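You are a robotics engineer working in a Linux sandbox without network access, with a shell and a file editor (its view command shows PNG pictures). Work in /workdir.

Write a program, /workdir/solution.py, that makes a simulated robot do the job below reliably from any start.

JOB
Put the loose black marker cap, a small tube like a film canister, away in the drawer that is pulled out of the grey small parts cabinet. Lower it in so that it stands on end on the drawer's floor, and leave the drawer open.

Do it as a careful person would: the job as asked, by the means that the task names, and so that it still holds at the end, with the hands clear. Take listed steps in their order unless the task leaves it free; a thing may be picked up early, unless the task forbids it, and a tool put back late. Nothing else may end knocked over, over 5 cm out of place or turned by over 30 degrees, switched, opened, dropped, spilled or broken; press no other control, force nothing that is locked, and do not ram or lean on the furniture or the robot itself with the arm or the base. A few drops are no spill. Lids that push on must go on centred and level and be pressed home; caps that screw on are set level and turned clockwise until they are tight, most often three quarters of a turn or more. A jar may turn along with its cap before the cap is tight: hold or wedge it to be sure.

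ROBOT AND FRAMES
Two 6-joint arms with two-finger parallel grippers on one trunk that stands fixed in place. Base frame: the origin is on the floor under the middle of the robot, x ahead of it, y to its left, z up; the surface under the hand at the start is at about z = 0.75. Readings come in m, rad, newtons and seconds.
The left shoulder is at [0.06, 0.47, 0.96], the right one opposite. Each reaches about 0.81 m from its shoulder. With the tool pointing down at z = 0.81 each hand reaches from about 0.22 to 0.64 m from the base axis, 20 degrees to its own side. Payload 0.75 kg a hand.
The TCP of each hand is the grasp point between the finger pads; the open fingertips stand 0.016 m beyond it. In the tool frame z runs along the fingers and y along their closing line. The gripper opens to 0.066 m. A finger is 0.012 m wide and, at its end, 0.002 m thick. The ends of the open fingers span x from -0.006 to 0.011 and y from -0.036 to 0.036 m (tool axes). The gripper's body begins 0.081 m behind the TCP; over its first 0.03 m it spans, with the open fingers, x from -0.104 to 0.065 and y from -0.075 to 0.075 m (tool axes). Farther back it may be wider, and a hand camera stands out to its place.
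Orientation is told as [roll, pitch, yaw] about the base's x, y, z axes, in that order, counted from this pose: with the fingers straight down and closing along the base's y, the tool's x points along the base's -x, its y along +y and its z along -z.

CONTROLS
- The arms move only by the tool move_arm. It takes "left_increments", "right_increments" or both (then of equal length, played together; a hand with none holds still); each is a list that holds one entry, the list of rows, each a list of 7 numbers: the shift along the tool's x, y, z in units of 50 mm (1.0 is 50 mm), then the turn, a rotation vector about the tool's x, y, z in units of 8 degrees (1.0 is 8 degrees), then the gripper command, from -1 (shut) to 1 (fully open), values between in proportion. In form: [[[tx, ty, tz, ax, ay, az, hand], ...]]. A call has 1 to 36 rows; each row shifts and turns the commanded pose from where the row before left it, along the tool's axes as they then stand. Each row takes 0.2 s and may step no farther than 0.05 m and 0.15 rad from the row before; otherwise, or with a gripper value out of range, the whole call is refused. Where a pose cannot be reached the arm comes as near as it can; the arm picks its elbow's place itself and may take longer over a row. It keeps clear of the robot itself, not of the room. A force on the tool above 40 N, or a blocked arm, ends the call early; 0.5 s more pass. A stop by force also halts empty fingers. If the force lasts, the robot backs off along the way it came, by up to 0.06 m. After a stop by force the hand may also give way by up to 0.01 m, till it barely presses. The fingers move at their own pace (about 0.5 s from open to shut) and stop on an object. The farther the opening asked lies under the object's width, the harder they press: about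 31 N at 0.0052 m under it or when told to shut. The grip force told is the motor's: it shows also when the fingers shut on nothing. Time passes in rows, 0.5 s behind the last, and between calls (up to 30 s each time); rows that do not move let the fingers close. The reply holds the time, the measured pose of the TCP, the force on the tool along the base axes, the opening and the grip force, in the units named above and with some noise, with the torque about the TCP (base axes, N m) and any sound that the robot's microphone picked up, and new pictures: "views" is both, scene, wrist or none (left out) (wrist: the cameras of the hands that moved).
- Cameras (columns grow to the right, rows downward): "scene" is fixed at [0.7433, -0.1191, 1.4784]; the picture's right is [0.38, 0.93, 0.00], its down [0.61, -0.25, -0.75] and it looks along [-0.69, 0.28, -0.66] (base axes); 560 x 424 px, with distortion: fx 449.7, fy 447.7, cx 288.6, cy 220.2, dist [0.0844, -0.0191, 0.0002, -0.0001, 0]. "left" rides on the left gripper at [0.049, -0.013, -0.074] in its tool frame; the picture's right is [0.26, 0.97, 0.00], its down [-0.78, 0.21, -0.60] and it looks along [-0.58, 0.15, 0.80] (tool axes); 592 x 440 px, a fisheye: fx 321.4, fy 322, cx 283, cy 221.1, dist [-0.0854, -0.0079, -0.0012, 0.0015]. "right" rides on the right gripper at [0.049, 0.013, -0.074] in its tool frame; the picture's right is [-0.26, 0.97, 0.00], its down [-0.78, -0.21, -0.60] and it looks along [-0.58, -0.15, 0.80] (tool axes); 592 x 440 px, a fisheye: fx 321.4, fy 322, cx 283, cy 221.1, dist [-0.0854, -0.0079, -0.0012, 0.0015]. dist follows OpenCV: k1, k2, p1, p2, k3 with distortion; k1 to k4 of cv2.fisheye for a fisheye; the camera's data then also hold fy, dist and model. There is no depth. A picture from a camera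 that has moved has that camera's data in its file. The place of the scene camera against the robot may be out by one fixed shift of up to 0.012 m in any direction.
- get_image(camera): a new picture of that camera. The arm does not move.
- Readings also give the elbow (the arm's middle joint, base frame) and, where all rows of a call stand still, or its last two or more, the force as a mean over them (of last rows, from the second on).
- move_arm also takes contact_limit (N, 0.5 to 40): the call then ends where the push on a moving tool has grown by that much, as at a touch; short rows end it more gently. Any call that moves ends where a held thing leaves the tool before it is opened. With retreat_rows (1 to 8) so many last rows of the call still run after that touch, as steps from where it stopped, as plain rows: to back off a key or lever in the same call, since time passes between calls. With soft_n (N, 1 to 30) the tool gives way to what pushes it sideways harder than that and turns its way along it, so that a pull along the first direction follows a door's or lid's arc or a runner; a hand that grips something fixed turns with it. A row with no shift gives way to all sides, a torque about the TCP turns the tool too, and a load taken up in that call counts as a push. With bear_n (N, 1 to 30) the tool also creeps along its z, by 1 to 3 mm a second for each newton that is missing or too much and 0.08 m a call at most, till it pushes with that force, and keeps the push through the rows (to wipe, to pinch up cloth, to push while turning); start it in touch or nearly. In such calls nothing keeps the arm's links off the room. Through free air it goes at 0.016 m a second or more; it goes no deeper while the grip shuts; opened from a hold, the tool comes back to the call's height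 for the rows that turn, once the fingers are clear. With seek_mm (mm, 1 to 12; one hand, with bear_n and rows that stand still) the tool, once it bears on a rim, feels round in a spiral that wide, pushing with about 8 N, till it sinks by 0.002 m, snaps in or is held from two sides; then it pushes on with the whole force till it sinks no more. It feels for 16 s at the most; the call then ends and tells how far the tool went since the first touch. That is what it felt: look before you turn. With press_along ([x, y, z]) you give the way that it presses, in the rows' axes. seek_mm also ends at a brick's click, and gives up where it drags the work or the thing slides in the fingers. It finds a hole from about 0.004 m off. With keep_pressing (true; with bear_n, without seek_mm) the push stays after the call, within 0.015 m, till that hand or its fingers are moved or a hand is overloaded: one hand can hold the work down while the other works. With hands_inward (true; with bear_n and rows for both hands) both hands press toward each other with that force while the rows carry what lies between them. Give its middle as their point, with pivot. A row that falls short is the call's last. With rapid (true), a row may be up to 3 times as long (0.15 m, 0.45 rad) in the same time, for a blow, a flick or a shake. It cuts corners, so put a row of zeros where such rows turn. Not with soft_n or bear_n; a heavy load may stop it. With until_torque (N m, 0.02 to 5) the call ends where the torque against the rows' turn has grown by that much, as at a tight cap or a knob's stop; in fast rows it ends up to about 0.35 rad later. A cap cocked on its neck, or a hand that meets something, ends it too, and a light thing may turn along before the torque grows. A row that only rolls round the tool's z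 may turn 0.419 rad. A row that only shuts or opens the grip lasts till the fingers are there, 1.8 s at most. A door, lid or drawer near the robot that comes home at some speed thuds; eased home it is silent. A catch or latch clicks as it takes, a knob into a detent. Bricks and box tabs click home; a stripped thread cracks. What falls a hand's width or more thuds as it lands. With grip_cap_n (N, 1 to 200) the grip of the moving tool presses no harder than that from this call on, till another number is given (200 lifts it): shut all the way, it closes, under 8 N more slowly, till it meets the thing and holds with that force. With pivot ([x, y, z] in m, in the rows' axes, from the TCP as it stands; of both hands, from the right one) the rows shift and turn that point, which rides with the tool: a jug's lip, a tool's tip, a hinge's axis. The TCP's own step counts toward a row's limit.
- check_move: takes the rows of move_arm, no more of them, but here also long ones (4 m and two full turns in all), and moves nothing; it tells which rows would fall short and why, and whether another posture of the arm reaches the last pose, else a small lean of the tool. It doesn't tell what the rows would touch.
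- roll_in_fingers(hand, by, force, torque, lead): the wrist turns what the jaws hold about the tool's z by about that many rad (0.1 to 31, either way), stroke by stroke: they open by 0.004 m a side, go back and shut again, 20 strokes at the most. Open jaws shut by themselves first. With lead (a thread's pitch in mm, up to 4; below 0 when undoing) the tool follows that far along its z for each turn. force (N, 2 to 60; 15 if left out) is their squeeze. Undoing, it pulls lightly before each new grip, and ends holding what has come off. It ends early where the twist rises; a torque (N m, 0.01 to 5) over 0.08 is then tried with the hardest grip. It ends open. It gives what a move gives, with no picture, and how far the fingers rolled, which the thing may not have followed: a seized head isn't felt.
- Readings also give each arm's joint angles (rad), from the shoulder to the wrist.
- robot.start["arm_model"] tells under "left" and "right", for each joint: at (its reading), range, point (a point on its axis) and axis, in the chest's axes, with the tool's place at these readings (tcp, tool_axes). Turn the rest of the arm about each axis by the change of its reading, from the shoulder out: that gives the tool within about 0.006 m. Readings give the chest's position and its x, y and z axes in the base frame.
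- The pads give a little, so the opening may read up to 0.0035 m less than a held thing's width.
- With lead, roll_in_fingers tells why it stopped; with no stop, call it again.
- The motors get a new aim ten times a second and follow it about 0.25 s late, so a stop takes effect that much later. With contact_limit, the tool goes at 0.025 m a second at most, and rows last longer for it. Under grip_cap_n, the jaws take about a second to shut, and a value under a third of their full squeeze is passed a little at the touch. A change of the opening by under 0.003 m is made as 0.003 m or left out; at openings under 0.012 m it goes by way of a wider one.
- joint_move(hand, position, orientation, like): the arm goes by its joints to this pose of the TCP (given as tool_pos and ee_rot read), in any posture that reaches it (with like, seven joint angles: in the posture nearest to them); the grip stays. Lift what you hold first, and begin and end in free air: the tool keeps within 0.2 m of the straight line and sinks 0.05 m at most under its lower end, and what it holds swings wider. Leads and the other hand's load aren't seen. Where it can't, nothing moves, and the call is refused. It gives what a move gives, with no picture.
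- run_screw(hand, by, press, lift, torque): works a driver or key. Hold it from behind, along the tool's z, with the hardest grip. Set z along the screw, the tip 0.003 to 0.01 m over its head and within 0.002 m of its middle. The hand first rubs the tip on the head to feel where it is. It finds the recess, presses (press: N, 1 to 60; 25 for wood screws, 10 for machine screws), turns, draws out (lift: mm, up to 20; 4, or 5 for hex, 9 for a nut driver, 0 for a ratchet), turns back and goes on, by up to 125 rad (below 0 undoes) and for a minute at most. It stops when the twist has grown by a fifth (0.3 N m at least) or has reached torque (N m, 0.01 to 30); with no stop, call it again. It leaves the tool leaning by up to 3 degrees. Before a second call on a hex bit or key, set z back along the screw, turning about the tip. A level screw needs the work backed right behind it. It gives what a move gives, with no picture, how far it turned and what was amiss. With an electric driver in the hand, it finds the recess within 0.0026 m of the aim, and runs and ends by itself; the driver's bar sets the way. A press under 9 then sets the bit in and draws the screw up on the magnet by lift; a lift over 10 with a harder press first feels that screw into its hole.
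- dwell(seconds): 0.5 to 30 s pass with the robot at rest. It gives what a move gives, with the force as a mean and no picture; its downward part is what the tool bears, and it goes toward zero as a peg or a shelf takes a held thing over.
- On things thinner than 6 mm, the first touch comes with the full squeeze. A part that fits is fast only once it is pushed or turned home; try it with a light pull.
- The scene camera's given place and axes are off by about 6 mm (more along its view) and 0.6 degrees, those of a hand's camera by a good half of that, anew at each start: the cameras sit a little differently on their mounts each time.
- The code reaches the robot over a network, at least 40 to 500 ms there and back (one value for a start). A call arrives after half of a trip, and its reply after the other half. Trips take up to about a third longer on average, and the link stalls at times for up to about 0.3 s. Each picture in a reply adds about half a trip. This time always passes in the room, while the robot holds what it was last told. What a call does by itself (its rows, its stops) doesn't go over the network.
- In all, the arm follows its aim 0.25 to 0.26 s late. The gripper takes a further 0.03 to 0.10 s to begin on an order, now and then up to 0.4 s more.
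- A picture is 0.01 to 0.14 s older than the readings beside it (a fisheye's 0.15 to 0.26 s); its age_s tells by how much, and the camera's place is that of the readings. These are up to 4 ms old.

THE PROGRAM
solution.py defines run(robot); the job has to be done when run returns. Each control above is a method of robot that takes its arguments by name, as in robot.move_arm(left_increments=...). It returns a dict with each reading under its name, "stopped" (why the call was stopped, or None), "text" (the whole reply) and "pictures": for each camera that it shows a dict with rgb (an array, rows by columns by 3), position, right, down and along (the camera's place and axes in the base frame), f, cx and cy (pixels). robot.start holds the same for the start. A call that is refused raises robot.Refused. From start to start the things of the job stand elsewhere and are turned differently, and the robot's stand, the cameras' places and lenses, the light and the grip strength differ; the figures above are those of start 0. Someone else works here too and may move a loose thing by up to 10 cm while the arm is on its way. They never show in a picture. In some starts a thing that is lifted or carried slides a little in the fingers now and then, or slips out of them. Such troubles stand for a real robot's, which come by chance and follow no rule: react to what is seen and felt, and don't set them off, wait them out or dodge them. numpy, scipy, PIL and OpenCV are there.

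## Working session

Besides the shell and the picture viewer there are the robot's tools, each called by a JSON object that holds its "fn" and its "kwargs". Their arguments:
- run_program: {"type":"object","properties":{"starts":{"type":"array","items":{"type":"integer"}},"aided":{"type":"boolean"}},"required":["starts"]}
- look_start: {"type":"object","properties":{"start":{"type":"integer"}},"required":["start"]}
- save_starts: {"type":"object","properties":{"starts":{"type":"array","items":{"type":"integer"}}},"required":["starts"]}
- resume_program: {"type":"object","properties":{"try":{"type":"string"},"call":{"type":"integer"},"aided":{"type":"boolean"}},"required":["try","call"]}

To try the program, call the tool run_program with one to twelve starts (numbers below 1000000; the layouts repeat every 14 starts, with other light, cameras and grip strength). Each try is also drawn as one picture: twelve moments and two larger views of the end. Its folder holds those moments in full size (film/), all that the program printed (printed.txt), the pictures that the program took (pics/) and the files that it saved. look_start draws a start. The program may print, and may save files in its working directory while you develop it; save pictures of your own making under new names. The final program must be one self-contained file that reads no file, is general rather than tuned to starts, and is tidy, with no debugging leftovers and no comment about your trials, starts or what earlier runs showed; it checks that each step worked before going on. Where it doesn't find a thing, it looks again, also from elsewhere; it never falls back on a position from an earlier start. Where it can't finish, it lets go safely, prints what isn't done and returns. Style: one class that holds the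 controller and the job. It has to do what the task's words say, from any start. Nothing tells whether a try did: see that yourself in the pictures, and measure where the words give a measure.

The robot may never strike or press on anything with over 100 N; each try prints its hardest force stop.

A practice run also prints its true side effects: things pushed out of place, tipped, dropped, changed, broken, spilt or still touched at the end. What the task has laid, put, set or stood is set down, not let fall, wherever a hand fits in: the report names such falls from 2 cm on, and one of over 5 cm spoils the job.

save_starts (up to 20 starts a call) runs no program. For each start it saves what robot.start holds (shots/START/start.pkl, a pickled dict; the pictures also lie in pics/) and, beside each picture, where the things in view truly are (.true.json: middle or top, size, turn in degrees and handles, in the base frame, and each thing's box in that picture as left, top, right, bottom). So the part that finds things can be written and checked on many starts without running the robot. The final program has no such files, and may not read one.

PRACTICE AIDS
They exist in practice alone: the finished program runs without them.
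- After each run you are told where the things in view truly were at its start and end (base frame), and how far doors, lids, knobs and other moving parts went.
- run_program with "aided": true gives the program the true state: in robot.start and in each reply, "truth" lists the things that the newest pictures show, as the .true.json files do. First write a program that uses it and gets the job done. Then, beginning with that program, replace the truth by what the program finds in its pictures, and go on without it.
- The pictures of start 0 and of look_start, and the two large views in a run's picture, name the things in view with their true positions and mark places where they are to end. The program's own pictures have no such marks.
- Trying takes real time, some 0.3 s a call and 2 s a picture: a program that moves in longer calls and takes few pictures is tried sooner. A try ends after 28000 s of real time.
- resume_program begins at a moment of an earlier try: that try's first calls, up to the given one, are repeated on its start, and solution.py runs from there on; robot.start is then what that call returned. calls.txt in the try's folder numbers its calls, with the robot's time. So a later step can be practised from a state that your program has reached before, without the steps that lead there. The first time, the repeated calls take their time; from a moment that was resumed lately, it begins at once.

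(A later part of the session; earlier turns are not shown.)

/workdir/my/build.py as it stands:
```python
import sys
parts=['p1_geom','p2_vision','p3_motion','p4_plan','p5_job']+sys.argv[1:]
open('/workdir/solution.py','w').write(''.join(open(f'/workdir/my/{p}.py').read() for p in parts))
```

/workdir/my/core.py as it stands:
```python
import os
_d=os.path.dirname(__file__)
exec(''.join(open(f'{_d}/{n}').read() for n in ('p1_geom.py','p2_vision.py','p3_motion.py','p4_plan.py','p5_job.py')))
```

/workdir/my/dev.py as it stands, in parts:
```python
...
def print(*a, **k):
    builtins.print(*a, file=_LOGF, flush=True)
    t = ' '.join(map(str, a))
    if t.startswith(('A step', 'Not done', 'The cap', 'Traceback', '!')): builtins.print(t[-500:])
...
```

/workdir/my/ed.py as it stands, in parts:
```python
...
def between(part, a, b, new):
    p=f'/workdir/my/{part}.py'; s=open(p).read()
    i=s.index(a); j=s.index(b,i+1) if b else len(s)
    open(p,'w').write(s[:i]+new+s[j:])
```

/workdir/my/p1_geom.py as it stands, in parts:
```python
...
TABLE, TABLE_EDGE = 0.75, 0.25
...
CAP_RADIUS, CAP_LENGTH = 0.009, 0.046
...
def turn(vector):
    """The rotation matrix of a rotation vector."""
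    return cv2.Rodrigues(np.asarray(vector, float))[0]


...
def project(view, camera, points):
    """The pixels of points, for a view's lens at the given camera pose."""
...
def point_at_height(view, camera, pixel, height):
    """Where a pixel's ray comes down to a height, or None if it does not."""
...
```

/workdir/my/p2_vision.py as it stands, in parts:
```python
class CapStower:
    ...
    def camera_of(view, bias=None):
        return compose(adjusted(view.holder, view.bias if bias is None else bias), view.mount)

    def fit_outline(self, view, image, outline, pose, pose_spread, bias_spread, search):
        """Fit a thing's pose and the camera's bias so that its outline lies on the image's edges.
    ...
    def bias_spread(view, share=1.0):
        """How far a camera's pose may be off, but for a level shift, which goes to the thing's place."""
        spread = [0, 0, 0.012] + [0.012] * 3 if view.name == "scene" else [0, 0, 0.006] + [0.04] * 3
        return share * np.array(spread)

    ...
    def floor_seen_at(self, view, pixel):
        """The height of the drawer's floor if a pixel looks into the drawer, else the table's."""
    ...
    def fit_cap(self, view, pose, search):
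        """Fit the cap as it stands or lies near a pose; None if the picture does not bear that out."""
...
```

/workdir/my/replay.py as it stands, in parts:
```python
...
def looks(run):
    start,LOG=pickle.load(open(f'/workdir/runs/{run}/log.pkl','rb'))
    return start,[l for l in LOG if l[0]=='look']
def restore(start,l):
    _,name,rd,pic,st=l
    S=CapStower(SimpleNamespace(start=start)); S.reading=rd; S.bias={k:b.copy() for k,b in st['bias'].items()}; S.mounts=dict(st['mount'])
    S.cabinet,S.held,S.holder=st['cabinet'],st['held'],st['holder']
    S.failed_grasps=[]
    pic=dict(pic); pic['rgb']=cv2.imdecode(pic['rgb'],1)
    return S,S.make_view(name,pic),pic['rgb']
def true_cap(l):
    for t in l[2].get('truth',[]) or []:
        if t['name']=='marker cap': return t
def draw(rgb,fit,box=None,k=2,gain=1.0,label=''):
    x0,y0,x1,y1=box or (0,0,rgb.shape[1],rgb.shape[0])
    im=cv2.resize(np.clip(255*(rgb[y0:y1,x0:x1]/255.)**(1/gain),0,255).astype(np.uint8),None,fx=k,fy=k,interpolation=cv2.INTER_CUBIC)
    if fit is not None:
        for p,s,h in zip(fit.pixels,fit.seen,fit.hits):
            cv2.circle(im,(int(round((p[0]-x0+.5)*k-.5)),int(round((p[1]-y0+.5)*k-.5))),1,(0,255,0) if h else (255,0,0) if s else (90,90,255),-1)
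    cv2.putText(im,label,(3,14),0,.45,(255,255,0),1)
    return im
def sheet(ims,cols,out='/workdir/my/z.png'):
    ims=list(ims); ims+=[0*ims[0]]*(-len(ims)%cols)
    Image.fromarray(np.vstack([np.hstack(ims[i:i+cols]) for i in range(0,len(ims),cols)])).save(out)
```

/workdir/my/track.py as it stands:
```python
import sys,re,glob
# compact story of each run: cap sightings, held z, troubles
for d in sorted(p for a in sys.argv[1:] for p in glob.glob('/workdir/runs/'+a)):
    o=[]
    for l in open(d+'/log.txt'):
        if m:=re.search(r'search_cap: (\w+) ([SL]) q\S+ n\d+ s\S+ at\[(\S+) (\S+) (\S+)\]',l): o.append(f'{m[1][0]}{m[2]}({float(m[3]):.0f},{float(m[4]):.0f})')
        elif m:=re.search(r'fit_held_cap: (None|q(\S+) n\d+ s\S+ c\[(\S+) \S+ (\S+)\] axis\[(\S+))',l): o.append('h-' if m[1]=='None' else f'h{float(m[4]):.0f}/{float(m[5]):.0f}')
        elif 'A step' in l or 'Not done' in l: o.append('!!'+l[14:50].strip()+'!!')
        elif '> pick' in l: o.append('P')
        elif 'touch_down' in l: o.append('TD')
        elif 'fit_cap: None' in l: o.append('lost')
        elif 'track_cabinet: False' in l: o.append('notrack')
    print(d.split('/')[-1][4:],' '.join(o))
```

View /workdir/runs/017_start46/film.png

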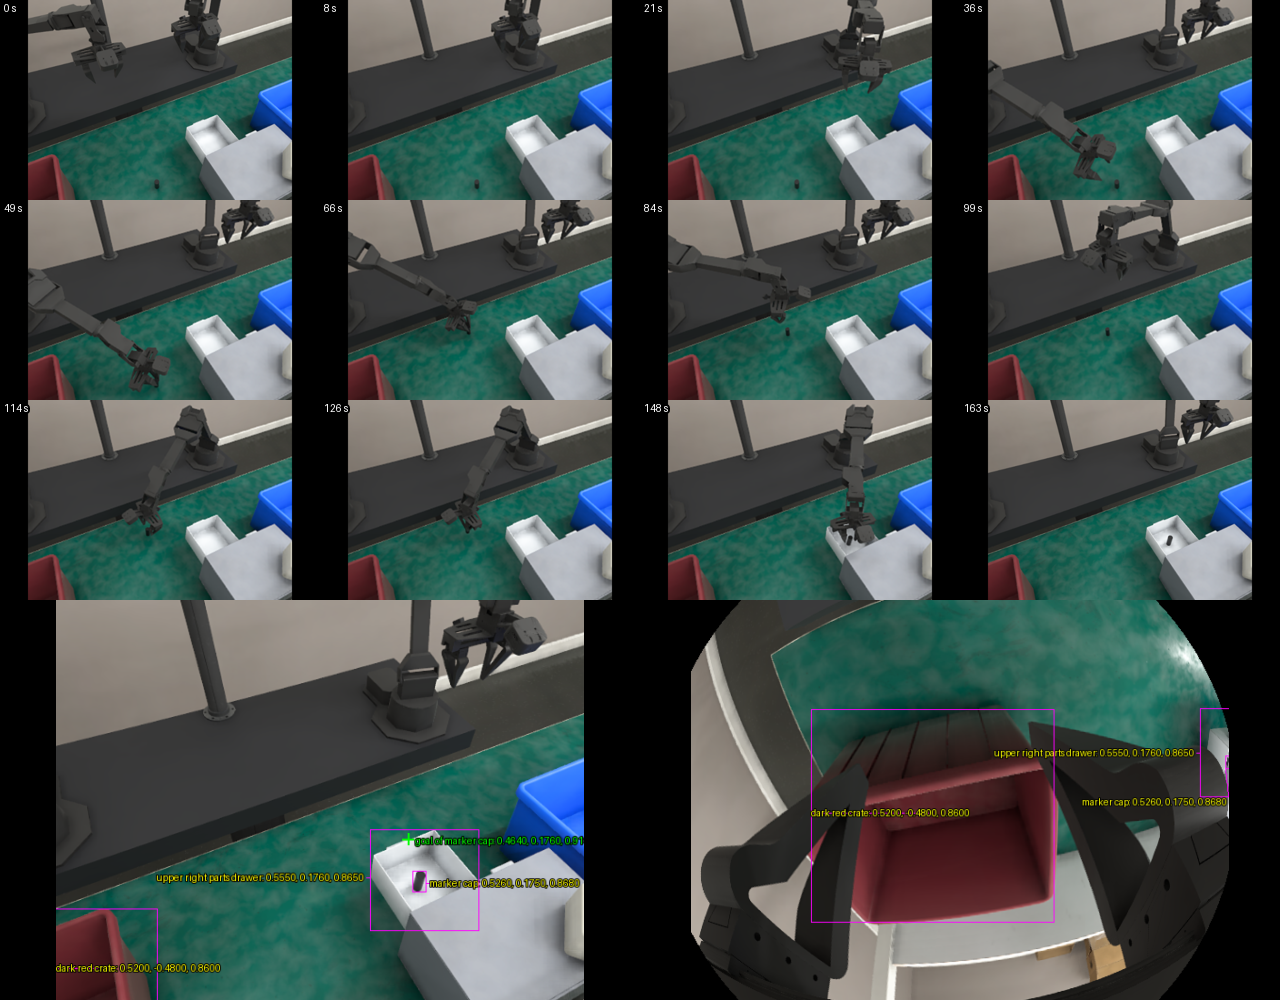

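```bash
cd /workdir && grep -nE "^!|A step|search_cap|look:|> " runs/016_start3/log.txt | cut -c1-170 | sed -n 12,60p; cat my/t_l.py
```

```text
18:11   search_cap: right L q0.84 n32 s1.2 at[474.0 -6.9 759.0] rot[70.7 68.3 -70.7] dz0.5 tw[-0.6 -0.2 -0.0] others L0.61 (0.1s)
21:11 > survey_drawer right
26:34   look: #7 right w0.066 TRUE [0.42, -0.202, 0.773] tilt 0 (0.4s)
28:34 > inspect_cap right
32:42   look: #8 right w0.066 TRUE [0.42, -0.202, 0.773] tilt 0 (0.4s)
33:42   search_cap: right S q1.00 n56 s0.9 at[422.5 -198.6 773.0] rot[0.0 0.0 0.0] dz4.1 tw[-2.5 1.2 -3.2] others S0.98 (0.3s)
36:42 > pick
38:49   look: #9 right w0.066 TRUE [0.42, -0.202, 0.773] tilt 0 (0.1s)
41:52   look: #10 right w0.066 TRUE [0.42, -0.202, 0.773] tilt 0 (0.1s)
44:54   look: #11 right w0.066 TRUE [0.42, -0.202, 0.773] tilt 0 (0.1s)
49:58   look: #12 right w0.066 TRUE [0.42, -0.202, 0.773] tilt 0 (0.1s)
52:60   look: #13 right w0.066 TRUE [0.42, -0.202, 0.773] tilt 0 (0.1s)
54:65   set_fingers: right 0.000 -> 0.0167 32.6N at[418.4 -197.1 790.8] TRUE [0.421, -0.204, 0.773] tilt 0 (0.0s)
56:67   look: #14 right w0.0167 TRUE [0.421, -0.204, 0.797] tilt 0 (0.1s)
59:67 > put_down right
62:! TOPPLE right [394.1 38.2 981.8] 216
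63:A step failed: the cap is not in the fingers
64:84 > back_off
65:87   set_fingers: right 0.038 -> 0.0381 0.0N at[394.2 36.5 987.6] TRUE [0.431, -0.008, 0.868] tilt 180 (0.0s)
66:87 > find_cap
67:87   look: #15 scene TRUE [0.431, -0.008, 0.868] tilt 180 (0.1s)
68:87   look: #16 left w0.066 TRUE [0.431, -0.008, 0.868] tilt 180 (0.1s)
69:87   look: #17 right w0.0381 TRUE [0.431, -0.008, 0.868] tilt 180 (0.1s)
70:87   search_cap: scene S q1.00 n37 s1.5 at[437.4 -13.0 867.5] rot[0.0 0.0 0.0] dz2.1 tw[0.1 0.2 -0.1] others S0.95 L0.73 L0.71 (1.7s)
71:87   search_cap: left none (0.2s)
72:87   search_cap: right none (0.6s)
74:87 > inspect_cap right
76:97   set_fingers: right 0.066 -> 0.0658 0.1N at[397.2 -37.3 993.8] TRUE [0.431, -0.008, 0.868] tilt 180 (0.0s)
77:97   look: #18 right w0.0658 TRUE [0.431, -0.008, 0.868] tilt 180 (0.1s)
78:97   search_cap: right none (0.4s)
79:97 > find_cap
80:97   look: #19 scene TRUE [0.431, -0.008, 0.868] tilt 180 (0.0s)
81:97   look: #20 left w0.066 TRUE [0.431, -0.008, 0.868] tilt 180 (0.1s)
82:97   look: #21 right w0.0658 TRUE [0.431, -0.008, 0.868] tilt 180 (0.1s)
83:97   search_cap: scene S q1.00 n37 s1.5 at[437.4 -13.1 867.5] rot[0.0 0.0 0.0] dz2.0 tw[0.1 0.1 -0.1] others S0.95 L0.71 L0.68 (1.8s)
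84:97   search_cap: left none (0.2s)
85:97   search_cap: right L q0.78 n35 s1.8 at[370.4 309.7 759.0] rot[1.6 90.0 -1.6] dz2.2 tw[-2.6 1.1 -3.4] others  (0.4s)
87:97 > inspect_cap right
89:104   look: #22 right w0.0658 TRUE [0.431, -0.008, 0.868] tilt 180 (0.1s)
90:104   search_cap: right none (0.2s)
91:104 > find_cap
92:104   look: #23 scene TRUE [0.431, -0.008, 0.868] tilt 180 (0.1s)
93:104   look: #24 left w0.066 TRUE [0.431, -0.008, 0.868] tilt 180 (0.1s)
94:104   look: #25 right w0.0658 TRUE [0.431, -0.008, 0.868] tilt 180 (0.1s)
95:104   search_cap: scene S q0.97 n37 s1.5 at[437.6 -12.9 867.5] rot[0.0 0.0 0.0] dz2.1 tw[0.1 0.2 -0.1] others S0.93 L0.76 L0.76 (0.7s)
96:104   search_cap: left none (0.2s)
97:104   search_cap: right none (0.1s)
102:118   look: #26 left w0.066 TRUE [0.431, -0.008, 0.868] tilt 180 (0.1s)
103:118   look: #27 scene TRUE [0.431, -0.008, 0.868] tilt 180 (0.1s)
import sys; sys.path.insert(0,'/workdir/my')
from replay import *
ims=[]
for a in sys.argv[1:]:
    run,ks=a.split(':'); start,L=looks(run)
    for k in map(int,ks.split(',')):
        S,v,rgb=restore(start,L[k]); f=S.search_cap(v); t=true_cap(L[k])
        im=draw(rgb,f[0] if f else None,box=(0,0,560,424),k=1,gain=1.3,label=f'{run[4:]} {k} '+(f"{'S' if f[0].standing else 'L'}{f[0].score:.2f}" if f else ''))
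        if t: cv2.circle(im,tuple(project(v,S.camera_of(v),np.array(t['centre'])).round().astype(int).tolist()),35,(255,255,0),1)
        ims.append(cv2.resize(im,None,fx=.75,fy=.75,interpolation=cv2.INTER_AREA))
sheet(ims,min(4,len(ims)))
```

```bash
cd /workdir && python3 my/t_l.py 016_start3:15,17,18,22 && cat my/replay.py
```

```text
import sys,pickle,time; sys.path.insert(0,'/workdir/my')
from core import *
from PIL import Image
np.set_printoptions(precision=1,suppress=True,linewidth=200)
def looks(run):
    start,LOG=pickle.load(open(f'/workdir/runs/{run}/log.pkl','rb'))
    return start,[l for l in LOG if l[0]=='look']
def restore(start,l):
    _,name,rd,pic,st=l
    S=CapStower(SimpleNamespace(start=start)); S.reading=rd; S.bias={k:b.copy() for k,b in st['bias'].items()}; S.mounts=dict(st['mount'])
    S.cabinet,S.held,S.holder=st['cabinet'],st['held'],st['holder']
    S.failed_grasps=[]
    pic=dict(pic); pic['rgb']=cv2.imdecode(pic['rgb'],1)
    return S,S.make_view(name,pic),pic['rgb']
def true_cap(l):
    for t in l[2].get('truth',[]) or []:
        if t['name']=='marker cap': return t
def draw(rgb,fit,box=None,k=2,gain=1.0,label=''):
    x0,y0,x1,y1=box or (0,0,rgb.shape[1],rgb.shape[0])
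    im=cv2.resize(np.clip(255*(rgb[y0:y1,x0:x1]/255.)**(1/gain),0,255).astype(np.uint8),None,fx=k,fy=k,interpolation=cv2.INTER_CUBIC)
    if fit is not None:
        for p,s,h in zip(fit.pixels,fit.seen,fit.hits):
            cv2.circle(im,(int(round((p[0]-x0+.5)*k-.5)),int(round((p[1]-y0+.5)*k-.5))),1,(0,255,0) if h else (255,0,0) if s else (90,90,255),-1)
    cv2.putText(im,label,(3,14),0,.45,(255,255,0),1)
    return im
def sheet(ims,cols,out='/workdir/my/z.png'):
    ims=list(ims); ims+=[0*ims[0]]*(-len(ims)%cols)
    Image.fromarray(np.vstack([np.hstack(ims[i:i+cols]) for i in range(0,len(ims),cols)])).save(out)
```

View /workdir/my/z.png

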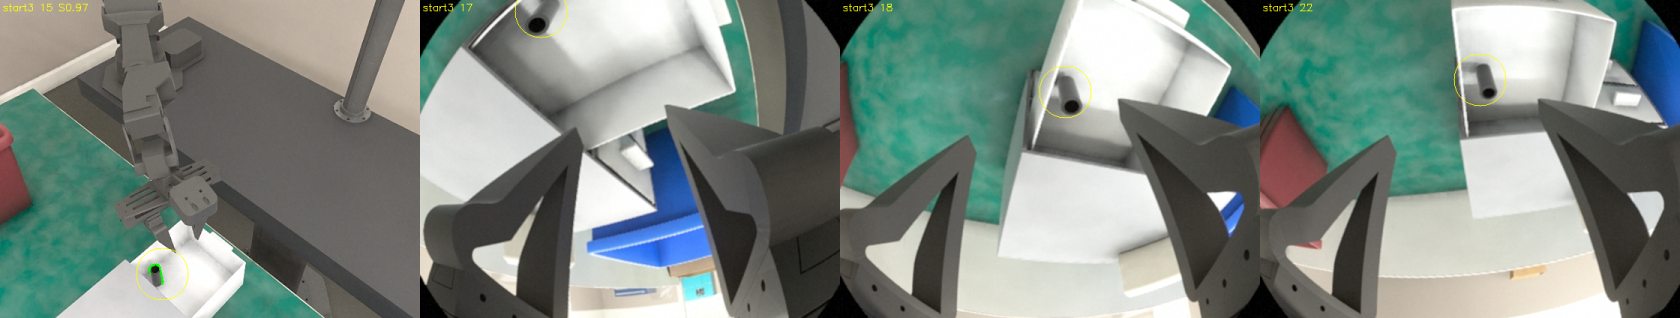

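```bash
cd /workdir && cat > my/t_x.py <<'E'
import sys; sys.path.insert(0,'/workdir/my')
from replay import *
start,L=looks('016_start3'); ims=[]
for k in (18,22):
    S,view,rgb=restore(start,L[k]); t=true_cap(L[k]); self=S
    camera = self.camera_of(view)
    span = int(np.clip(1.4 * CAP_LENGTH * view.focal[0] / (camera[0][2] - TABLE), 21, 121)) | 1
    ground = cv2.morphologyEx(view.lightness, cv2.MORPH_CLOSE, np.ones((span, span), np.uint8))
    dark = (view.lightness < 0.6 * ground) & (view.mat + view.coloured < 0.5) | (view.lightness < 0.4 * ground)
    dark = cv2.morphologyEx((dark & (view.clear > 0)).astype(np.uint8), cv2.MORPH_OPEN, np.ones((3, 3), np.uint8))
    _, labels, stats, middles = cv2.connectedComponentsWithStats(dark)
    px=project(view,camera,np.array(t['centre'])); print(k,span,px)
    for i,m in enumerate(middles):
        if np.linalg.norm(m-px)<70: print(i,m,stats[i],self.floor_seen_at(view,m))
    pose=(np.array(t['centre']),np.eye(3))
    f=S.fit_cap(view,pose,40); print('fit',f and (f.quality,f.score,f.pose[0]*1e3))
    f=S.fit_outline(view, view.lightness, cap_outline, pose, [0.02, 0.02, 0, 0, 0, 0], self.bias_spread(view, 0.5), 40); print(f.quality,f.pose[0]*1e3)
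    x,y=px.astype(int); box=(x-90,y-90,x+90,y+90)
    ims+=[draw(rgb,f,box=box,k=2),draw(np.dstack([dark*255]*3),None,box=box,k=2)]
sheet(ims,4)
E
python3 my/t_x.py
```

```text
18 67 [299.6 122.5]
2 [302.2 172.1] [ 243   92  145  133 7861] 0.8445
fit (np.float64(0.9433962264150944), np.float64(0.904891091378831), array([431.7,  -1.6, 868. ]))
0.85 [432.   -1.6 868. ]
22 63 [292.6 106. ]
6 [307.1 143.4] [ 259   77  116  109 6345] 0.8445
fit (np.float64(0.9354838709677419), np.float64(0.8931726028743032), array([434.5,   0.4, 868. ]))
0.9354838709677419 [434.5   0.4 868. ]
```

View /workdir/my/z.png

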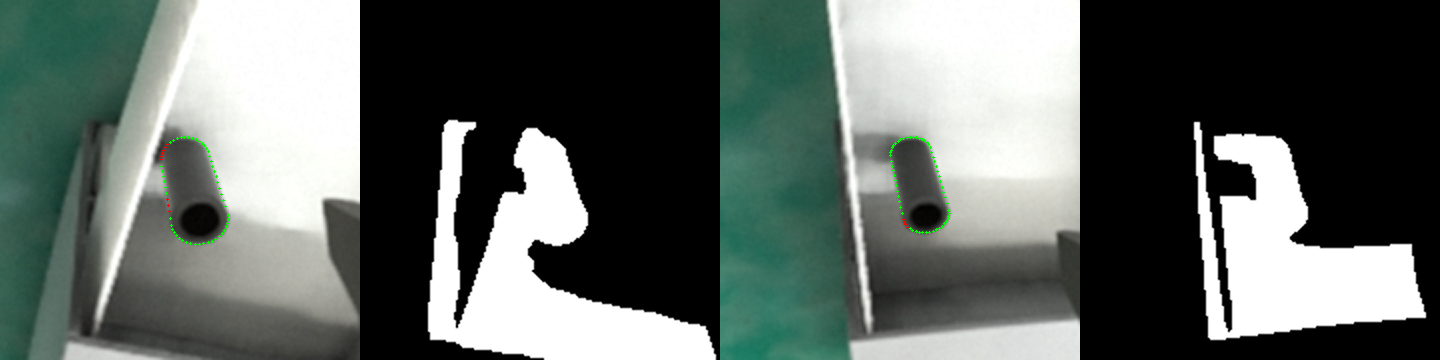

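```bash
cd /workdir && cat my/t_caps.py my/t_cmp.py my/ed.py; ls my/*.pkl 2>/dev/null; nproc
```

```text
# regression of search_cap over all logged looks on which it was run
import sys,re,glob,os; sys.path.insert(0,'/workdir/my')
from replay import *
from multiprocessing import Pool
def job(run):
    start,L=looks(run); txt=open(f'/workdir/runs/{run}/log.txt').read().split('\n') if os.path.exists(f'/workdir/runs/{run}/log.txt') else open(f'/workdir/runs/{run}/printed.txt').read().split('\n')
    out=[]; last={}
    for l in txt:
        if m:=re.search(r'look: #(\d+) (\w+)',l): last[m[2]]=int(m[1])
        if m:=re.search(r'search_cap: (\w+)',l):
            k=last[m[1]]
            try: S,v,rgb=restore(start,L[k])
            except Exception as e: continue
            f=S.search_cap(v); t=true_cap(L[k])
            out.append((run,k,m[1],[(bool(x.standing),round(float(x.score),2),tuple((x.pose[0]*1e3).round().tolist())) for x in f[:6]],t and t['centre']))
    return out
if __name__=='__main__':
    runs=sorted(os.path.basename(p) for a in sys.argv[2:] for p in glob.glob('/workdir/runs/'+a) if os.path.exists(p+'/log.pkl'))
    with Pool(os.cpu_count()) as P: R=[x for r in P.map(job,runs) for x in r]
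    pickle.dump(R,open(sys.argv[1],'wb')); print(len(R))
import pickle,sys
A,B=(pickle.load(open(p,'rb')) for p in sys.argv[1:3])
for a,b in zip(A,B):
    f=lambda r:r[3][0] if r[3] and r[3][0][1]>0.65 else None
    x,y=f(a),f(b)
    if (x is None)!=(y is None) or (x and (x[0]!=y[0] or abs(x[1]-y[1])>.08 or max(abs(p-q) for p,q in zip(x[2],y[2]))>8)): print(a[:3],x,'->',y)
print('lying best:',[(b[:3],b[3][0]) for b in B if b[3] and not b[3][0][0] and b[3][0][1]>.65])
def sub(part, old, new, count=1):
    p=f'/workdir/my/{part}.py'; s=open(p).read()
    assert s.count(old)>=1, ('missing', old)
    assert count!=1 or s.count(old)==1, ('many', old)
    open(p,'w').write(s.replace(old,new))
def between(part, a, b, new):
    p=f'/workdir/my/{part}.py'; s=open(p).read()
    i=s.index(a); j=s.index(b,i+1) if b else len(s)
    open(p,'w').write(s[:i]+new+s[j:])
2
```

```bash
cd /workdir && time python3 my/t_caps.py /tmp/A.pkl '017*' '016*' '013*' '009*' && python3 - <<'E'
import sys; sys.path.insert(0,'/workdir/my')
from ed import *
between('p2_vision','    def search_cap(self, view):','    def floor_seen_at','''    def dark_spots(self, view):
        """Yield the pixels of each spot that is darker than its ground, and of darker cores within such spots."""
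        span = int(np.clip(1.4 * CAP_LENGTH * view.focal[0] / (self.camera_of(view)[0][2] - TABLE), 21, 121)) | 1
        ground = cv2.morphologyEx(view.lightness, cv2.MORPH_CLOSE, np.ones((span, span), np.uint8))
        grey = view.mat + view.coloured < 0.5
        for grey_share, other_share in ((0.6, 0.4), (0.35, 0.25)):
            dark = (view.lightness < np.where(grey, grey_share, other_share) * ground) & (view.clear > 0)
            dark = cv2.morphologyEx(dark.astype(np.uint8), cv2.MORPH_OPEN, np.ones((3, 3), np.uint8))
            count, labels = cv2.connectedComponents(dark)
            for label in range(1, count):
                yield np.argwhere(labels == label)[:, ::-1]

    def search_cap(self, view):
        """Fits of the cap to every dark spot of its size on the mat or in the drawer, best first."""
        camera = self.camera_of(view)
        fits, tried = [], []
        for spot in self.dark_spots(view):
            middle = spot.mean(axis=0)
            floor = self.floor_seen_at(view, middle)
            point = point_at_height(view, camera, middle, floor + CAP_RADIUS)
            if point is None or not (0.1 < point[0] < 0.95 and abs(point[1]) < 0.85):
                continue
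            side_on = 2 * CAP_RADIUS * CAP_LENGTH * (view.focal[0] / np.linalg.norm(point - camera[0])) ** 2
            if not 0.15 < len(spot) / side_on < 2.5 or any(np.linalg.norm(middle - other) < 3 for other in tried):
                continue
            tried.append(middle)
            guesses = [(point_at_height(view, camera, middle, floor + CAP_LENGTH / 2 + above) - Z * above, np.eye(3))
                       for above in (0, CAP_LENGTH / 2)]
            lengthwise = np.linalg.eigh(np.cov(spot.T))[1][:, 1]
            onward = point_at_height(view, camera, middle + lengthwise, floor + CAP_RADIUS)
            heading = 0 if onward is None else np.arctan2(onward[1] - point[1], onward[0] - point[0])
            guesses += [(point, turn(Z * (heading + off)) @ turn(Y * np.pi / 2)) for off in (0, -0.4, 0.4)]
            fits += [self.fit_cap(view, guess, 8) for guess in guesses]
        return sorted(filter(None, fits), key=lambda fit: -fit.score)

''')
E
time python3 my/t_caps.py /tmp/B.pkl '017*' '016*' '013*' '009*' && python3 my/t_cmp.py /tmp/A.pkl /tmp/B.pkl | cut -c1-1500
```

```text
544
544
('013_start0', 13, 'scene') None -> (False, 0.78, (355.0, -50.0, 759.0))
('013_start9', 13, 'scene') None -> (False, 0.75, (456.0, -99.0, 759.0))
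('016_start3', 16, 'left') None -> (False, 0.72, (445.0, 69.0, 759.0))
('016_start3', 17, 'right') None -> (True, 0.74, (431.0, -2.0, 868.0))
('016_start3', 18, 'right') None -> (True, 0.9, (432.0, -2.0, 868.0))
('016_start3', 20, 'left') None -> (False, 0.73, (445.0, 69.0, 759.0))
('016_start3', 21, 'right') None -> (True, 0.88, (431.0, -2.0, 868.0))
('016_start3', 22, 'right') None -> (True, 0.9, (435.0, 1.0, 868.0))
('016_start3', 24, 'left') None -> (False, 0.68, (448.0, 60.0, 759.0))
('016_start3', 25, 'right') None -> (True, 0.88, (435.0, 1.0, 868.0))
('016_start3', 42, 'left') None -> (False, 0.89, (450.0, -1.0, 854.0))
('016_start3', 44, 'right') None -> (False, 0.95, (452.0, -0.0, 854.0))
('016_start3', 48, 'right') None -> (False, 0.97, (452.0, -1.0, 854.0))
('016_start3', 49, 'right') None -> (True, 0.84, (433.0, -0.0, 868.0))
('016_start3', 51, 'left') None -> (False, 0.69, (444.0, 78.0, 759.0))
('016_start3', 52, 'right') None -> (True, 0.84, (432.0, -1.0, 868.0))
('016_start3', 53, 'right') None -> (True, 0.96, (436.0, 1.0, 868.0))
('016_start3', 56, 'right') None -> (True, 0.95, (436.0, 1.0, 868.0))
('016_start3', 73, 'left') None -> (False, 0.91, (451.0, -1.0, 854.0))
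('016_start3', 75, 'right') None -> (False, 0.95, (452.0, -1.0, 854.0))
('016_start3', 79, 'right') None -> (False, 0.91, (452.0, -1.0, 854.0))
('016_start3', 80, 'right') None -> (True, 0.89, (433.0, -1.0, 868.0))
('016_start3', 83, 'right') None -> (True, 0.92, (433.0, -1.0, 868.0))
('016_start3', 84, 'right') None -> (True, 0.96, (435.0, 2.0, 868.0))
('016_start3', 87, 'right') None -> (True, 0.91, (436.0, 1.0, 868.0))
('016_start3', 104, 'left') None -> (False, 0.98, (451.0, -2.0, 854.0))
('016_start3', 106, 'right') None -> (True, 0.95, (437.0, 1.0, 868.0))
('016_start3', 110, 'right') None -> (True, 0.95, (435.0, -0.0, 868.0))
('016_start3', 111, 'right') None -> (True, 0.84, (433.0, -1.0, 868.0))
('016_start3', 114, 'right') None -> (True, 0.88, (433.0, -1.0, 868.0))
('016_start3', 115, 'right') None -> (True, 0.91, (436.0, 0.0, 868.0))
('016_start3', 118, 'right') None -> (True, 0.96, (436.0, 1.0, 868.0))
('016_start3', 135, 'left') None -> (False, 0.93, (452.0, -2.0, 854.0))
('016_start3', 137, 'right') None -> (False, 0.98, (452.0, -0.0, 854.0))
('016_start3', 141, 'right') None -> (False, 0.93, (452.0, -0.0, 854.0))
('016_start3', 142, 'right') None -> (True, 0.79, (434.0, -1.0, 868.0))
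('016_start3', 145, 'right') None -> (True, 0.84, (432.0, -1.0, 868.0))
('016_start3', 146, 'right') None -> (True, 0.93, (436.0, 2.0, 868.0))
('016_start3', 149, 'right') None -> (True, 0.96, (436.0, 1.0, 868.0))
('016_start3', 166, 'left') None -> (True, 0.88, (437.0, 2.0, 868.0))
('016_start3', 168, 'right') None -> (True, 0.9, (437.0, 0.0, 868.0))
('016_start3', 172, 'right') None -> (True, 0.95, (436.0, -0.0, 868.0))
('016_start3', 173, 'right') None -> (True, 0.78, (432.0, -1.0, 868.0))
('016_start3', 176, 'right') None -> (True, 0.77, (432.0, -1.0, 868.0))
('016_start3', 177, 'right') None -> (True, 0.93, (435.0, 1.0, 868.0))
('016_start3', 180, 'right') None -> (True, 0.93, (436.0, 1.0, 868.0))
('016_start3', 197, 'left') None -> (False, 0.93, (451.0, -2.0, 854.0))
('016_start3', 199, 'right') None -> (True, 0.95, (437.0, 0.0, 868.0))
('016_start3', 203, 'right') None -> (False, 0.95, (452.0, -0.0, 854.0))
('016_start3', 204, 'right') None -> (True, 0.9, (432.0, -1.0, 868.0))
('016_start3', 207, 'right') None -> (True, 0.89, (431.0, -2.0, 868.0))
('016_start3', 208, 'right') None -> (True, 0.95, (437.0, 1.0, 868.0))
('016_start3', 210, 'left') None -> (False, 0.79, (447.0, 71.0, 759.0))
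('016_start3', 211, 'right') None -> (True, 0.96, (437.0, 1.0, 868.0))
('016_start3', 228, 'left') None -> (False, 0.91, (452.0, -1.0, 854.0))
('016_start3', 230, 'right') None -> (True, 0.95, (437.0, -0.0, 868.0))
('016_start3', 234, 'right') None -> (False, 0.97, (452.0, -1.0, 854.0))
('016_start3', 235, 'right') None -> (True, 0.85, (432.0, -1.0, 868.0))
('016_start3', 238, 'right') None -> (True, 0.88, (432.0, -0.0, 868.0))
('016_start3', 239, 'right') None -> (True, 0.96, (436.0, 2.0, 868.0))
('016_start3', 242, 'right') None -> (True, 0.96, (436.0, 2.0, 868.0))
('016_start3', 259, 'left') None -> (False, 0.91, (451.0, -2.0, 854.0))
('016_start3', 261, 'right') None -> (True, 0.91, (437.0, 1.0, 868.0))
lying best: [(('009_start29', 6, 'right'), (False, 0.83, (487.0, -51.0, 759.0))), (('009_start31', 5, 'left'), (False, 0.99, (428.0, -216.0, 759.0))), (('013_start0', 6, 'right'), (False, 0.95, (418.0, -32.0, 759.0))), (('013_start0', 13, 'scene'), (False, 0.78, (355.0, -50.0, 759.0))), (('013_start0', 14, 'left'), (False, 0.96, (364.0, -48.0, 759.0))), (('013_start0', 15, 'right'), (False, 0.98, (394.0, -60.0, 759.0))), (('013_start0', 16, 'right'), (False, 0.98, (364.0, -40.0, 759.0))), (('013_start12', 4, 'scene'), (False, 0.93, (428.0, -135.0, 759.0))), (('013_start12', 13, 'scene'), (False, 0.86, (401.0, -108.0, 759.0))), (('013_start12', 15, 'right'), (False, 0.96, (399.0, -92.0, 759.0))), (('013_start12', 16, 'right'), (False, 0.95, (401.0, -88.0, 759.0))), (('013_start12', 24, 'right'), (False, 0.91, (301.0, -27.0, 759.0))), (('013_start12', 25, 'right'), (False, 0.88, (301.0, -25.0, 759.0))), (('013_start4', 16, 'right'), (False, 0.77, (584.0, -102.0, 759.0))), (('013_start4', 18, 'scene'), (False, 0.68, (581.0, -96.0, 759.0))), (('013_start4', 19, 'right'),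 (False, 0.97, (592.0, -102.0, 759.0))), (('013_start4', 20, 'scene'), (False, 0.68, (581.0, -96.0, 759.0))), (('013_start4', 21, 'right'), (False, 0.92, (583.0, -101.0, 759.0))), (('013_start4', 29, 'right'), (False, 0.97, (300.0, -1.0, 759.0))), (('013_start4', 30, 'left'), (False, 0.97, (298.0, -11.0, 759.0))), (('013_start9', 6, 'right'), (False, 0.94, (490.0, -82.0, 759.0))), (('013_start9', 13, 'scene'), (Fa
real	3m29.479s
user	5m29.797s
sys	0m0.966s

real	5m17.331s
user	8m18.525s
sys	0m0.872s
```

```bash
cd /workdir && python3 my/build.py dev scn && grep -n "^MODE" solution.py
```

```text
1382:MODE = 'drop_drawer'
```

{"fn": "run_program", "kwargs": {"starts": [3,5,1,6,10,12], "aided": true}}

```text
start 3: the program ran to its end; ended at 166 s after 82 calls; force stops 0; side effects: none; picture: runs/018_start3/film.png
truly, at the start (base frame, m): marker cap middle [0.42, -0.202, 0.773], turned 90.0 degrees; upper right parts drawer middle [0.421, 0.034, 0.865], slid to 0.13 (shut 0.0, open 0.14); white thermo-hygrometer middle [0.6, 0.173, 0.96], turned 132.0 degrees; upper left parts drawer middle [0.551, 0.182, 0.865], slid to 0.0 (shut 0.0, open 0.14); grey small parts cabinet middle [0.56, 0.108, 0.837], turned 90.0 degrees; lower left parts drawer middle [0.551, 0.182, 0.78], slid to 0.0 (shut 0.0, open 0.14)
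truly, at the end (base frame, m): marker cap middle [0.4, 0.038, 0.855], turned 166.0 degrees; upper right parts drawer middle [0.421, 0.034, 0.865], slid to 0.13 (shut 0.0, open 0.14); blue crate middle [0.47, 0.468, 0.852], turned 90.0 degrees; dark red crate middle [0.57, -0.53, 0.86], turned 90.0 degrees; white thermo-hygrometer middle [0.6, 0.173, 0.96], turned 132.0 degrees; upper left parts drawer middle [0.551, 0.182, 0.865], slid to 0.0 (shut 0.0, open 0.14)
truly, parts that move: upper right parts drawer slides from 0 (shut) to 140 (open) mm: 130 at the start, 130 to 130 on the way, 130 at the end; upper left parts drawer slides from 0 (shut) to 140 (open) mm: 0 at the start, 0 to 0 on the way, 0 at the end; lower left parts drawer slides from 0 (shut) to 140 (open) mm: 0 at the start, 0 to 0 on the way, 0 at the end; lower right parts drawer slides from 0 (shut) to 140 (open) mm: 0 at the start, 0 to 0 on the way, 0 at the end
! TOPPLE right [392.7 39.4 978.3] 269
A step failed: the cap is not in the fingers
A step failed: no hand can take the cap where it is
A step failed: no hand can take the cap where it is
A step failed: no hand can take the cap where it is
A step failed: no hand can take the cap where it is
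A step failed: no hand can take the cap where it is
A step failed: no hand can take the cap where it is
A step failed: no hand can take the cap where it is
A step failed: no hand can take the cap where it is
Not done: the cap does not stand in the drawer.

start 5: the program ran to its end; ended at 232 s after 84 calls; force stops 0; side effects: marker/cap was dropped, not set down; picture: runs/018_start5/film.png
truly, at the start (base frame, m): marker cap middle [0.37, -0.233, 0.773], turned 90.0 degrees; upper right parts drawer middle [0.371, 0.003, 0.865], slid to 0.13 (shut 0.0, open 0.14); white thermo-hygrometer middle [0.55, 0.142, 0.96], turned 132.0 degrees; upper left parts drawer middle [0.501, 0.151, 0.865], slid to 0.0 (shut 0.0, open 0.14); grey small parts cabinet middle [0.51, 0.077, 0.837], turned 90.0 degrees; lower right parts drawer middle [0.501, 0.003, 0.78], slid to 0.0 (shut 0.0, open 0.14); lower left parts drawer middle [0.501, 0.151, 0.78], slid to 0.0 (shut 0.0, open 0.14); dark red crate middle [0.52, -0.58, 0.86], turned 90.0 degrees
truly, at the end (base frame, m): marker cap middle [0.297, -0.042, 0.868], turned 113.0 degrees; upper right parts drawer middle [0.371, 0.003, 0.865], slid to 0.13 (shut 0.0, open 0.14); blue crate middle [0.42, 0.437, 0.852], turned 90.0 degrees; dark red crate middle [0.52, -0.58, 0.86], turned 90.0 degrees; white thermo-hygrometer middle [0.55, 0.142, 0.96], turned 132.0 degrees; upper left parts drawer middle [0.501, 0.151, 0.865], slid to 0.0 (shut 0.0, open 0.14)
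truly, parts that move: upper right parts drawer slides from 0 (shut) to 140 (open) mm: 130 at the start, 130 to 130 on the way, 130 at the end; upper left parts drawer slides from 0 (shut) to 140 (open) mm: 0 at the start, 0 to 0 on the way, 0 at the end; lower right parts drawer slides from 0 (shut) to 140 (open) mm: 0 at the start, 0 to 0 on the way, 0 at the end; lower left parts drawer slides from 0 (shut) to 140 (open) mm: 0 at the start, 0 to 0 on the way, 0 at the end
! DROP right [299.3 -41.9 1060.7]
A step failed: the cap is not in the fingers
A step failed: no hand can take the cap where it is
A step failed: no hand can take the cap where it is
A step failed: no hand can take the cap where it is
A step failed: no hand can take the cap where it is
A step failed: no hand can take the cap where it is
A step failed: no hand can take the cap where it is
A step failed: no hand can take the cap where it is
A step failed: no hand can take the cap where it is
Not done: the cap does not stand in the drawer.

start 1: the program ran to its end; ended at 255 s after 108 calls; force stops 0; side effects: none; picture: runs/018_start1/film.png
truly, at the start (base frame, m): marker cap middle [0.469, -0.06, 0.773], turned 90.0 degrees; upper right parts drawer middle [0.47, 0.176, 0.865], slid to 0.13 (shut 0.0, open 0.14); white thermo-hygrometer middle [0.649, 0.315, 0.96], turned 132.0 degrees; upper left parts drawer middle [0.6, 0.324, 0.865], slid to 0.0 (shut 0.0, open 0.14); grey small parts cabinet middle [0.609, 0.25, 0.837], turned 90.0 degrees
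truly, at the end (base frame, m): marker cap middle [0.424, 0.124, 0.854], turned 102.0 degrees; upper right parts drawer middle [0.47, 0.176, 0.865], slid to 0.1301 (shut 0.0, open 0.14); dark red crate middle [0.57, -0.48, 0.86], turned 90.0 degrees; white thermo-hygrometer middle [0.649, 0.315, 0.96], turned 132.0 degrees; upper left parts drawer middle [0.6, 0.324, 0.865], slid to 0.0 (shut 0.0, open 0.14); blue crate middle [0.519, 0.61, 0.852], turned 90.0 degrees
truly, parts that move: upper right parts drawer slides from 0 (shut) to 140 (open) mm: 130 at the start, 130 to 130.1 on the way, 130.1 at the end; upper left parts drawer slides from 0 (shut) to 140 (open) mm: 0 at the start, 0 to 0 on the way, 0 at the end; lower left parts drawer slides from 0 (shut) to 140 (open) mm: 0 at the start, 0 to 0 on the way, 0 at the end; lower right parts drawer slides from 0 (shut) to 140 (open) mm: 0 at the start, 0 to 0 on the way, 0 at the end
! TOPPLE left [434.9 173.5 971.6] 214
A step failed: the cap is not in the fingers
A step failed: no hand can take the cap where it is
A step failed: no hand can take the cap where it is
A step failed: no hand can take the cap where it is
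A step failed: no hand can take the cap where it is
A step failed: no hand can take the cap where it is
A step failed: no hand can take the cap where it is
A step failed: no hand can take the cap where it is
A step failed: no hand can take the cap where it is
Not done: the cap does not stand in the drawer.

start 6: the program ran to its end; ended at 145 s after 60 calls; force stops 0; side effects: none; picture: runs/018_start6/film.png
truly, at the start (base frame, m): marker cap middle [0.341, -0.16, 0.773], turned 90.0 degrees; upper right parts drawer middle [0.342, 0.076, 0.865], slid to 0.13 (shut 0.0, open 0.14); white thermo-hygrometer middle [0.521, 0.215, 0.96], turned 132.0 degrees; upper left parts drawer middle [0.472, 0.224, 0.865], slid to 0.0 (shut 0.0, open 0.14); grey small parts cabinet middle [0.481, 0.15, 0.837], turned 90.0 degrees; lower right parts drawer middle [0.472, 0.076, 0.78], slid to 0.0 (shut 0.0, open 0.14); lower left parts drawer middle [0.472, 0.224, 0.78], slid to 0.0 (shut 0.0, open 0.14)
truly, at the end (base frame, m): marker cap middle [0.326, 0.077, 0.868], turned 125.0 degrees; upper right parts drawer middle [0.343, 0.076, 0.865], slid to 0.1292 (shut 0.0, open 0.14); blue crate middle [0.391, 0.51, 0.852], turned 90.0 degrees; white thermo-hygrometer middle [0.521, 0.215, 0.96], turned 132.0 degrees; upper left parts drawer middle [0.472, 0.224, 0.865], slid to 0.0 (shut 0.0, open 0.14); dark red crate middle [0.57, -0.58, 0.86], turned 90.0 degrees; lower left parts drawer middle [0.472, 0.224, 0.78], slid to 0.0 (shut 0.0, open 0.14); grey small parts cabinet middle [0.481, 0.15, 0.837], turned 90.0 degrees
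truly, parts that move: upper right parts drawer slides from 0 (shut) to 140 (open) mm: 130 at the start, 129.2 to 130 on the way, 129.2 at the end; upper left parts drawer slides from 0 (shut) to 140 (open) mm: 0 at the start, 0 to 0 on the way, 0 at the end; lower right parts drawer slides from 0 (shut) to 140 (open) mm: 0 at the start, 0 to 0 on the way, 0 at the end; lower left parts drawer slides from 0 (shut) to 140 (open) mm: 0 at the start, 0 to 0 on the way, 0 at the end
! TOPPLE right [313.0 71.0 975.5] 74
A step failed: the right arm did not get to its goal
The cap stands in the open drawer.

start 10: the program ran to its end; ended at 129 s after 72 calls; force stops 0; side effects: none; picture: runs/018_start10/film.png
truly, at the start (base frame, m): marker cap middle [0.37, -0.002, 0.773], turned 90.0 degrees; upper right parts drawer middle [0.371, 0.234, 0.865], slid to 0.13 (shut 0.0, open 0.14); white thermo-hygrometer middle [0.55, 0.373, 0.96], turned 132.0 degrees; dark red crate middle [0.52, -0.58, 0.86], turned 90.0 degrees; upper left parts drawer middle [0.501, 0.382, 0.865], slid to 0.0 (shut 0.0, open 0.14); grey small parts cabinet middle [0.51, 0.308, 0.837], turned 90.0 degrees; lower right parts drawer middle [0.501, 0.234, 0.78], slid to 0.0 (shut 0.0, open 0.14)
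truly, at the end (base frame, m): marker cap middle [0.333, 0.234, 0.868], turned 151.0 degrees; upper right parts drawer middle [0.372, 0.234, 0.865], slid to 0.1295 (shut 0.0, open 0.14); white thermo-hygrometer middle [0.55, 0.373, 0.96], turned 132.0 degrees; upper left parts drawer middle [0.501, 0.382, 0.865], slid to 0.0 (shut 0.0, open 0.14); grey small parts cabinet middle [0.51, 0.308, 0.837], turned 90.0 degrees; dark red crate middle [0.52, -0.58, 0.86], turned 90.0 degrees; lower left parts drawer middle [0.501, 0.382, 0.78], slid to 0.0 (shut 0.0, open 0.14); blue crate middle [0.42, 0.668, 0.852], turned 90.0 degrees; lower right parts drawer middle [0.501, 0.234, 0.78], slid to 0.0 (shut 0.0, open 0.14)
truly, parts that move: upper right parts drawer slides from 0 (shut) to 140 (open) mm: 130 at the start, 129.5 to 130 on the way, 129.5 at the end; upper left parts drawer slides from 0 (shut) to 140 (open) mm: 0 at the start, 0 to 0 on the way, 0 at the end; lower right parts drawer slides from 0 (shut) to 140 (open) mm: 0 at the start, 0 to 0 on the way, 0 at the end; lower left parts drawer slides from 0 (shut) to 140 (open) mm: 0 at the start, 0 to 0 on the way, 0 at the end
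! DROP left [339.1 237.2 976.5]
A step failed: the cap is not in the fingers
The cap stands in the open drawer.

start 12: the program ran to its end; ended at 697 s after 313 calls; force stops 0; side effects: none; picture: runs/018_start12/film.png
truly, at the start (base frame, m): marker cap middle [0.433, -0.11, 0.773], turned 90.0 degrees; upper right parts drawer middle [0.434, 0.126, 0.865], slid to 0.13 (shut 0.0, open 0.14); white thermo-hygrometer middle [0.613, 0.265, 0.96], turned 132.0 degrees; upper left parts drawer middle [0.564, 0.274, 0.865], slid to 0.0 (shut 0.0, open 0.14); grey small parts cabinet middle [0.573, 0.2, 0.837], turned 90.0 degrees
truly, at the end (base frame, m): marker cap middle [0.364, 0.126, 0.868], turned -45.0 degrees; upper right parts drawer middle [0.434, 0.126, 0.865], slid to 0.13 (shut 0.0, open 0.14); blue crate middle [0.483, 0.56, 0.852], turned 90.0 degrees; white thermo-hygrometer middle [0.613, 0.265, 0.96], turned 132.0 degrees; upper left parts drawer middle [0.564, 0.274, 0.865], slid to 0.0 (shut 0.0, open 0.14); dark red crate middle [0.62, -0.53, 0.86], turned 90.0 degrees; lower left parts drawer middle [0.564, 0.274, 0.78], slid to 0.0 (shut 0.0, open 0.14); grey small parts cabinet middle [0.573, 0.2, 0.837], turned 90.0 degrees
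truly, parts that move: upper right parts drawer slides from 0 (shut) to 140 (open) mm: 130 at the start, 130 to 130 on the way, 130 at the end; upper left parts drawer slides from 0 (shut) to 140 (open) mm: 0 at the start, 0 to 0 on the way, 0 at the end; lower left parts drawer slides from 0 (shut) to 140 (open) mm: 0 at the start, 0 to 0 on the way, 0 at the end; lower right parts drawer slides from 0 (shut) to 140 (open) mm: 0 at the start, 0 to 0 on the way, 0 at the end
! TOPPLE left [416.4 123.3 972.1] 275
A step failed: the cap is not in the fingers
A step failed: the cap is not where it was expected
A step failed: no hand can take the cap where it is
A step failed: no hand can take the cap where it is
A step failed: no hand can take the cap where it is
A step failed: no hand can take the cap where it is
A step failed: the cap was not found
A step failed: the cap was not found
A step failed: no hand can take the cap where it is
Not done: the cap does not stand in the drawer.
```

```bash
cd /workdir && cat my/t_plan.py | head -40; cat my/core.py; python3 my/track.py '018*' | cut -c1-420
```

```text
import sys,time; sys.path.insert(0,'my')
from core import *; from cam import load,truth
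np.set_printoptions(precision=3,suppress=True,linewidth=200)
def setup(s):
    st=load(s); S=CapStower(SimpleNamespace(start=st)); T={}
    for c in('scene','left','right'): T.update(truth(s,c))
    ce=T['upper right parts drawer']['centre']; org=np.array([ce[0]+.039,ce[1],.75]); cap=np.array(T['marker cap']['centre'])
    [S.map_room(S.make_view(c,st['pictures'][c])) for c in('scene','left','right')]
    S.cabinet=SimpleNamespace(pose=(org,np.eye(3)),side=1)
    return S,cap
def desc(R): return f'lean{np.degrees(np.arccos(-R[2,2])):.0f} yaw{np.degrees(np.arctan2(-R[0,1],R[1,1])):.0f}'
if __name__=='__main__':
  for s in eval(sys.argv[1]):
    S,c=setup(s); cap=SimpleNamespace(pose=(c,np.eye(3)),standing=True); t=time.time(); o=f'{s:2} '
    for _ in range(3):
        g=S.plan_grasp(cap)
        if g is None: o+='NONE'; break
        o+=f'{g.hand} e{g.effort:.1f} {desc(compose(cap.pose,g.grip)[1])} '; S.held=g.held
        p=S.plan_delivery(g.hand,g.held)
        if p is None: o+='NOPLACE'; break
        P=resting_pose(g.held,p.spot,p.yaw,True); q=S.posture(g.hand,P)
        o+=f'-> {p.spot} {desc(P[1])} clr{S.clearance(g.hand,q,p.opening,g.held)*1e3:.0f} | '
        if p.spot[2]>.8: break
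        cap=SimpleNamespace(pose=(p.spot+Z*.023,np.eye(3)),standing=True)
    print(o,f'{time.time()-t:.1f}s')
import os
_d=os.path.dirname(__file__)
exec(''.join(open(f'{_d}/{n}').read() for n in ('p1_geom.py','p2_vision.py','p3_motion.py','p4_plan.py','p5_job.py')))
start1 sS(468,-64) rL(495,166) rS(469,-55) P h15/-16 h16/-16 h15/-16 TD rS(329,-4) lS(331,-12) P h10/-5 !!the cap is not in the fingers!! sL(421,118) lL(427,120) rL(233,-84) lL(428,120) !!no hand can take the cap where it i!! sL(420,118) lL(430,121) rL(233,-84) lL(430,121) !!no hand can take the cap where it i!! sL(421,118) lL(432,121) rL(233,-88) lL(432,121) !!no hand can take the cap where it i!! sL(421,118) lL(434
start10 sS(357,-0) lS(377,1) rS(402,73) lS(374,-2) lS(375,1) P h10/-11 !!the cap is not in the fingers!! sL(307,248) lS(341,238) rL(494,-278) lS(341,236) P h10/1 h10/1 h11/0 h11/0 TD lS(339,239)
start12 sL(428,-135) rS(436,-112) rS(432,-104) P h12/-0 h16/-2 h16/-3 TD rS(298,-36) lS(301,-45) P h10/-5 !!the cap is not in the fingers!! sS(361,116) lS(359,126) lS(360,127) P lost !!the cap is not where it was expecte!! sS(361,116) lS(366,116) lS(356,109) !!no hand can take the cap where it i!! sS(361,115) lS(357,110) lS(357,110) !!no hand can take the cap where it i!! sS(361,115) lS(357,110) lL(714,-627) !!no han
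start3 sS(428,-207) rS(422,-199) P h18/-20 !!the cap is not in the fingers!! sL(407,29) rL(402,44) lL(401,40) !!no hand can take the cap where it i!! sL(406,29) lL(401,37) rS(419,43) lL(401,37) !!no hand can take the cap where it i!! sL(407,29) lL(400,35) lL(401,35) !!no hand can take the cap where it i!! sL(406,29) lL(400,34) rS(420,42) lL(400,34) !!no hand can take the cap where it i!! sL(407,29) lL(400,33) lL(400,
start5 sL(381,-220) lL(370,-248) rS(366,-233) rS(370,-234) P h11/-11 !!the cap is not in the fingers!! rS(298,-48) lS(301,-47) rS(300,-45) !!no hand can take the cap where it i!! lL(400,29) rS(299,-44) rS(299,-44) !!no hand can take the cap where it i!! rS(299,-43) rS(299,-44) !!no hand can take the cap where it i!! rS(299,-46) rS(300,-44) !!no hand can take the cap where it i!! lL(400,38) rS(298,-43) rS(299,-44) !!n
start6 sS(346,-165) lS(352,-157) rS(334,-137) rS(341,-161) P h18/-20 h19/-21 !!the right arm did not get to its go!! h18/-21 h17/-21 h19/-21 TD rS(327,74)
```

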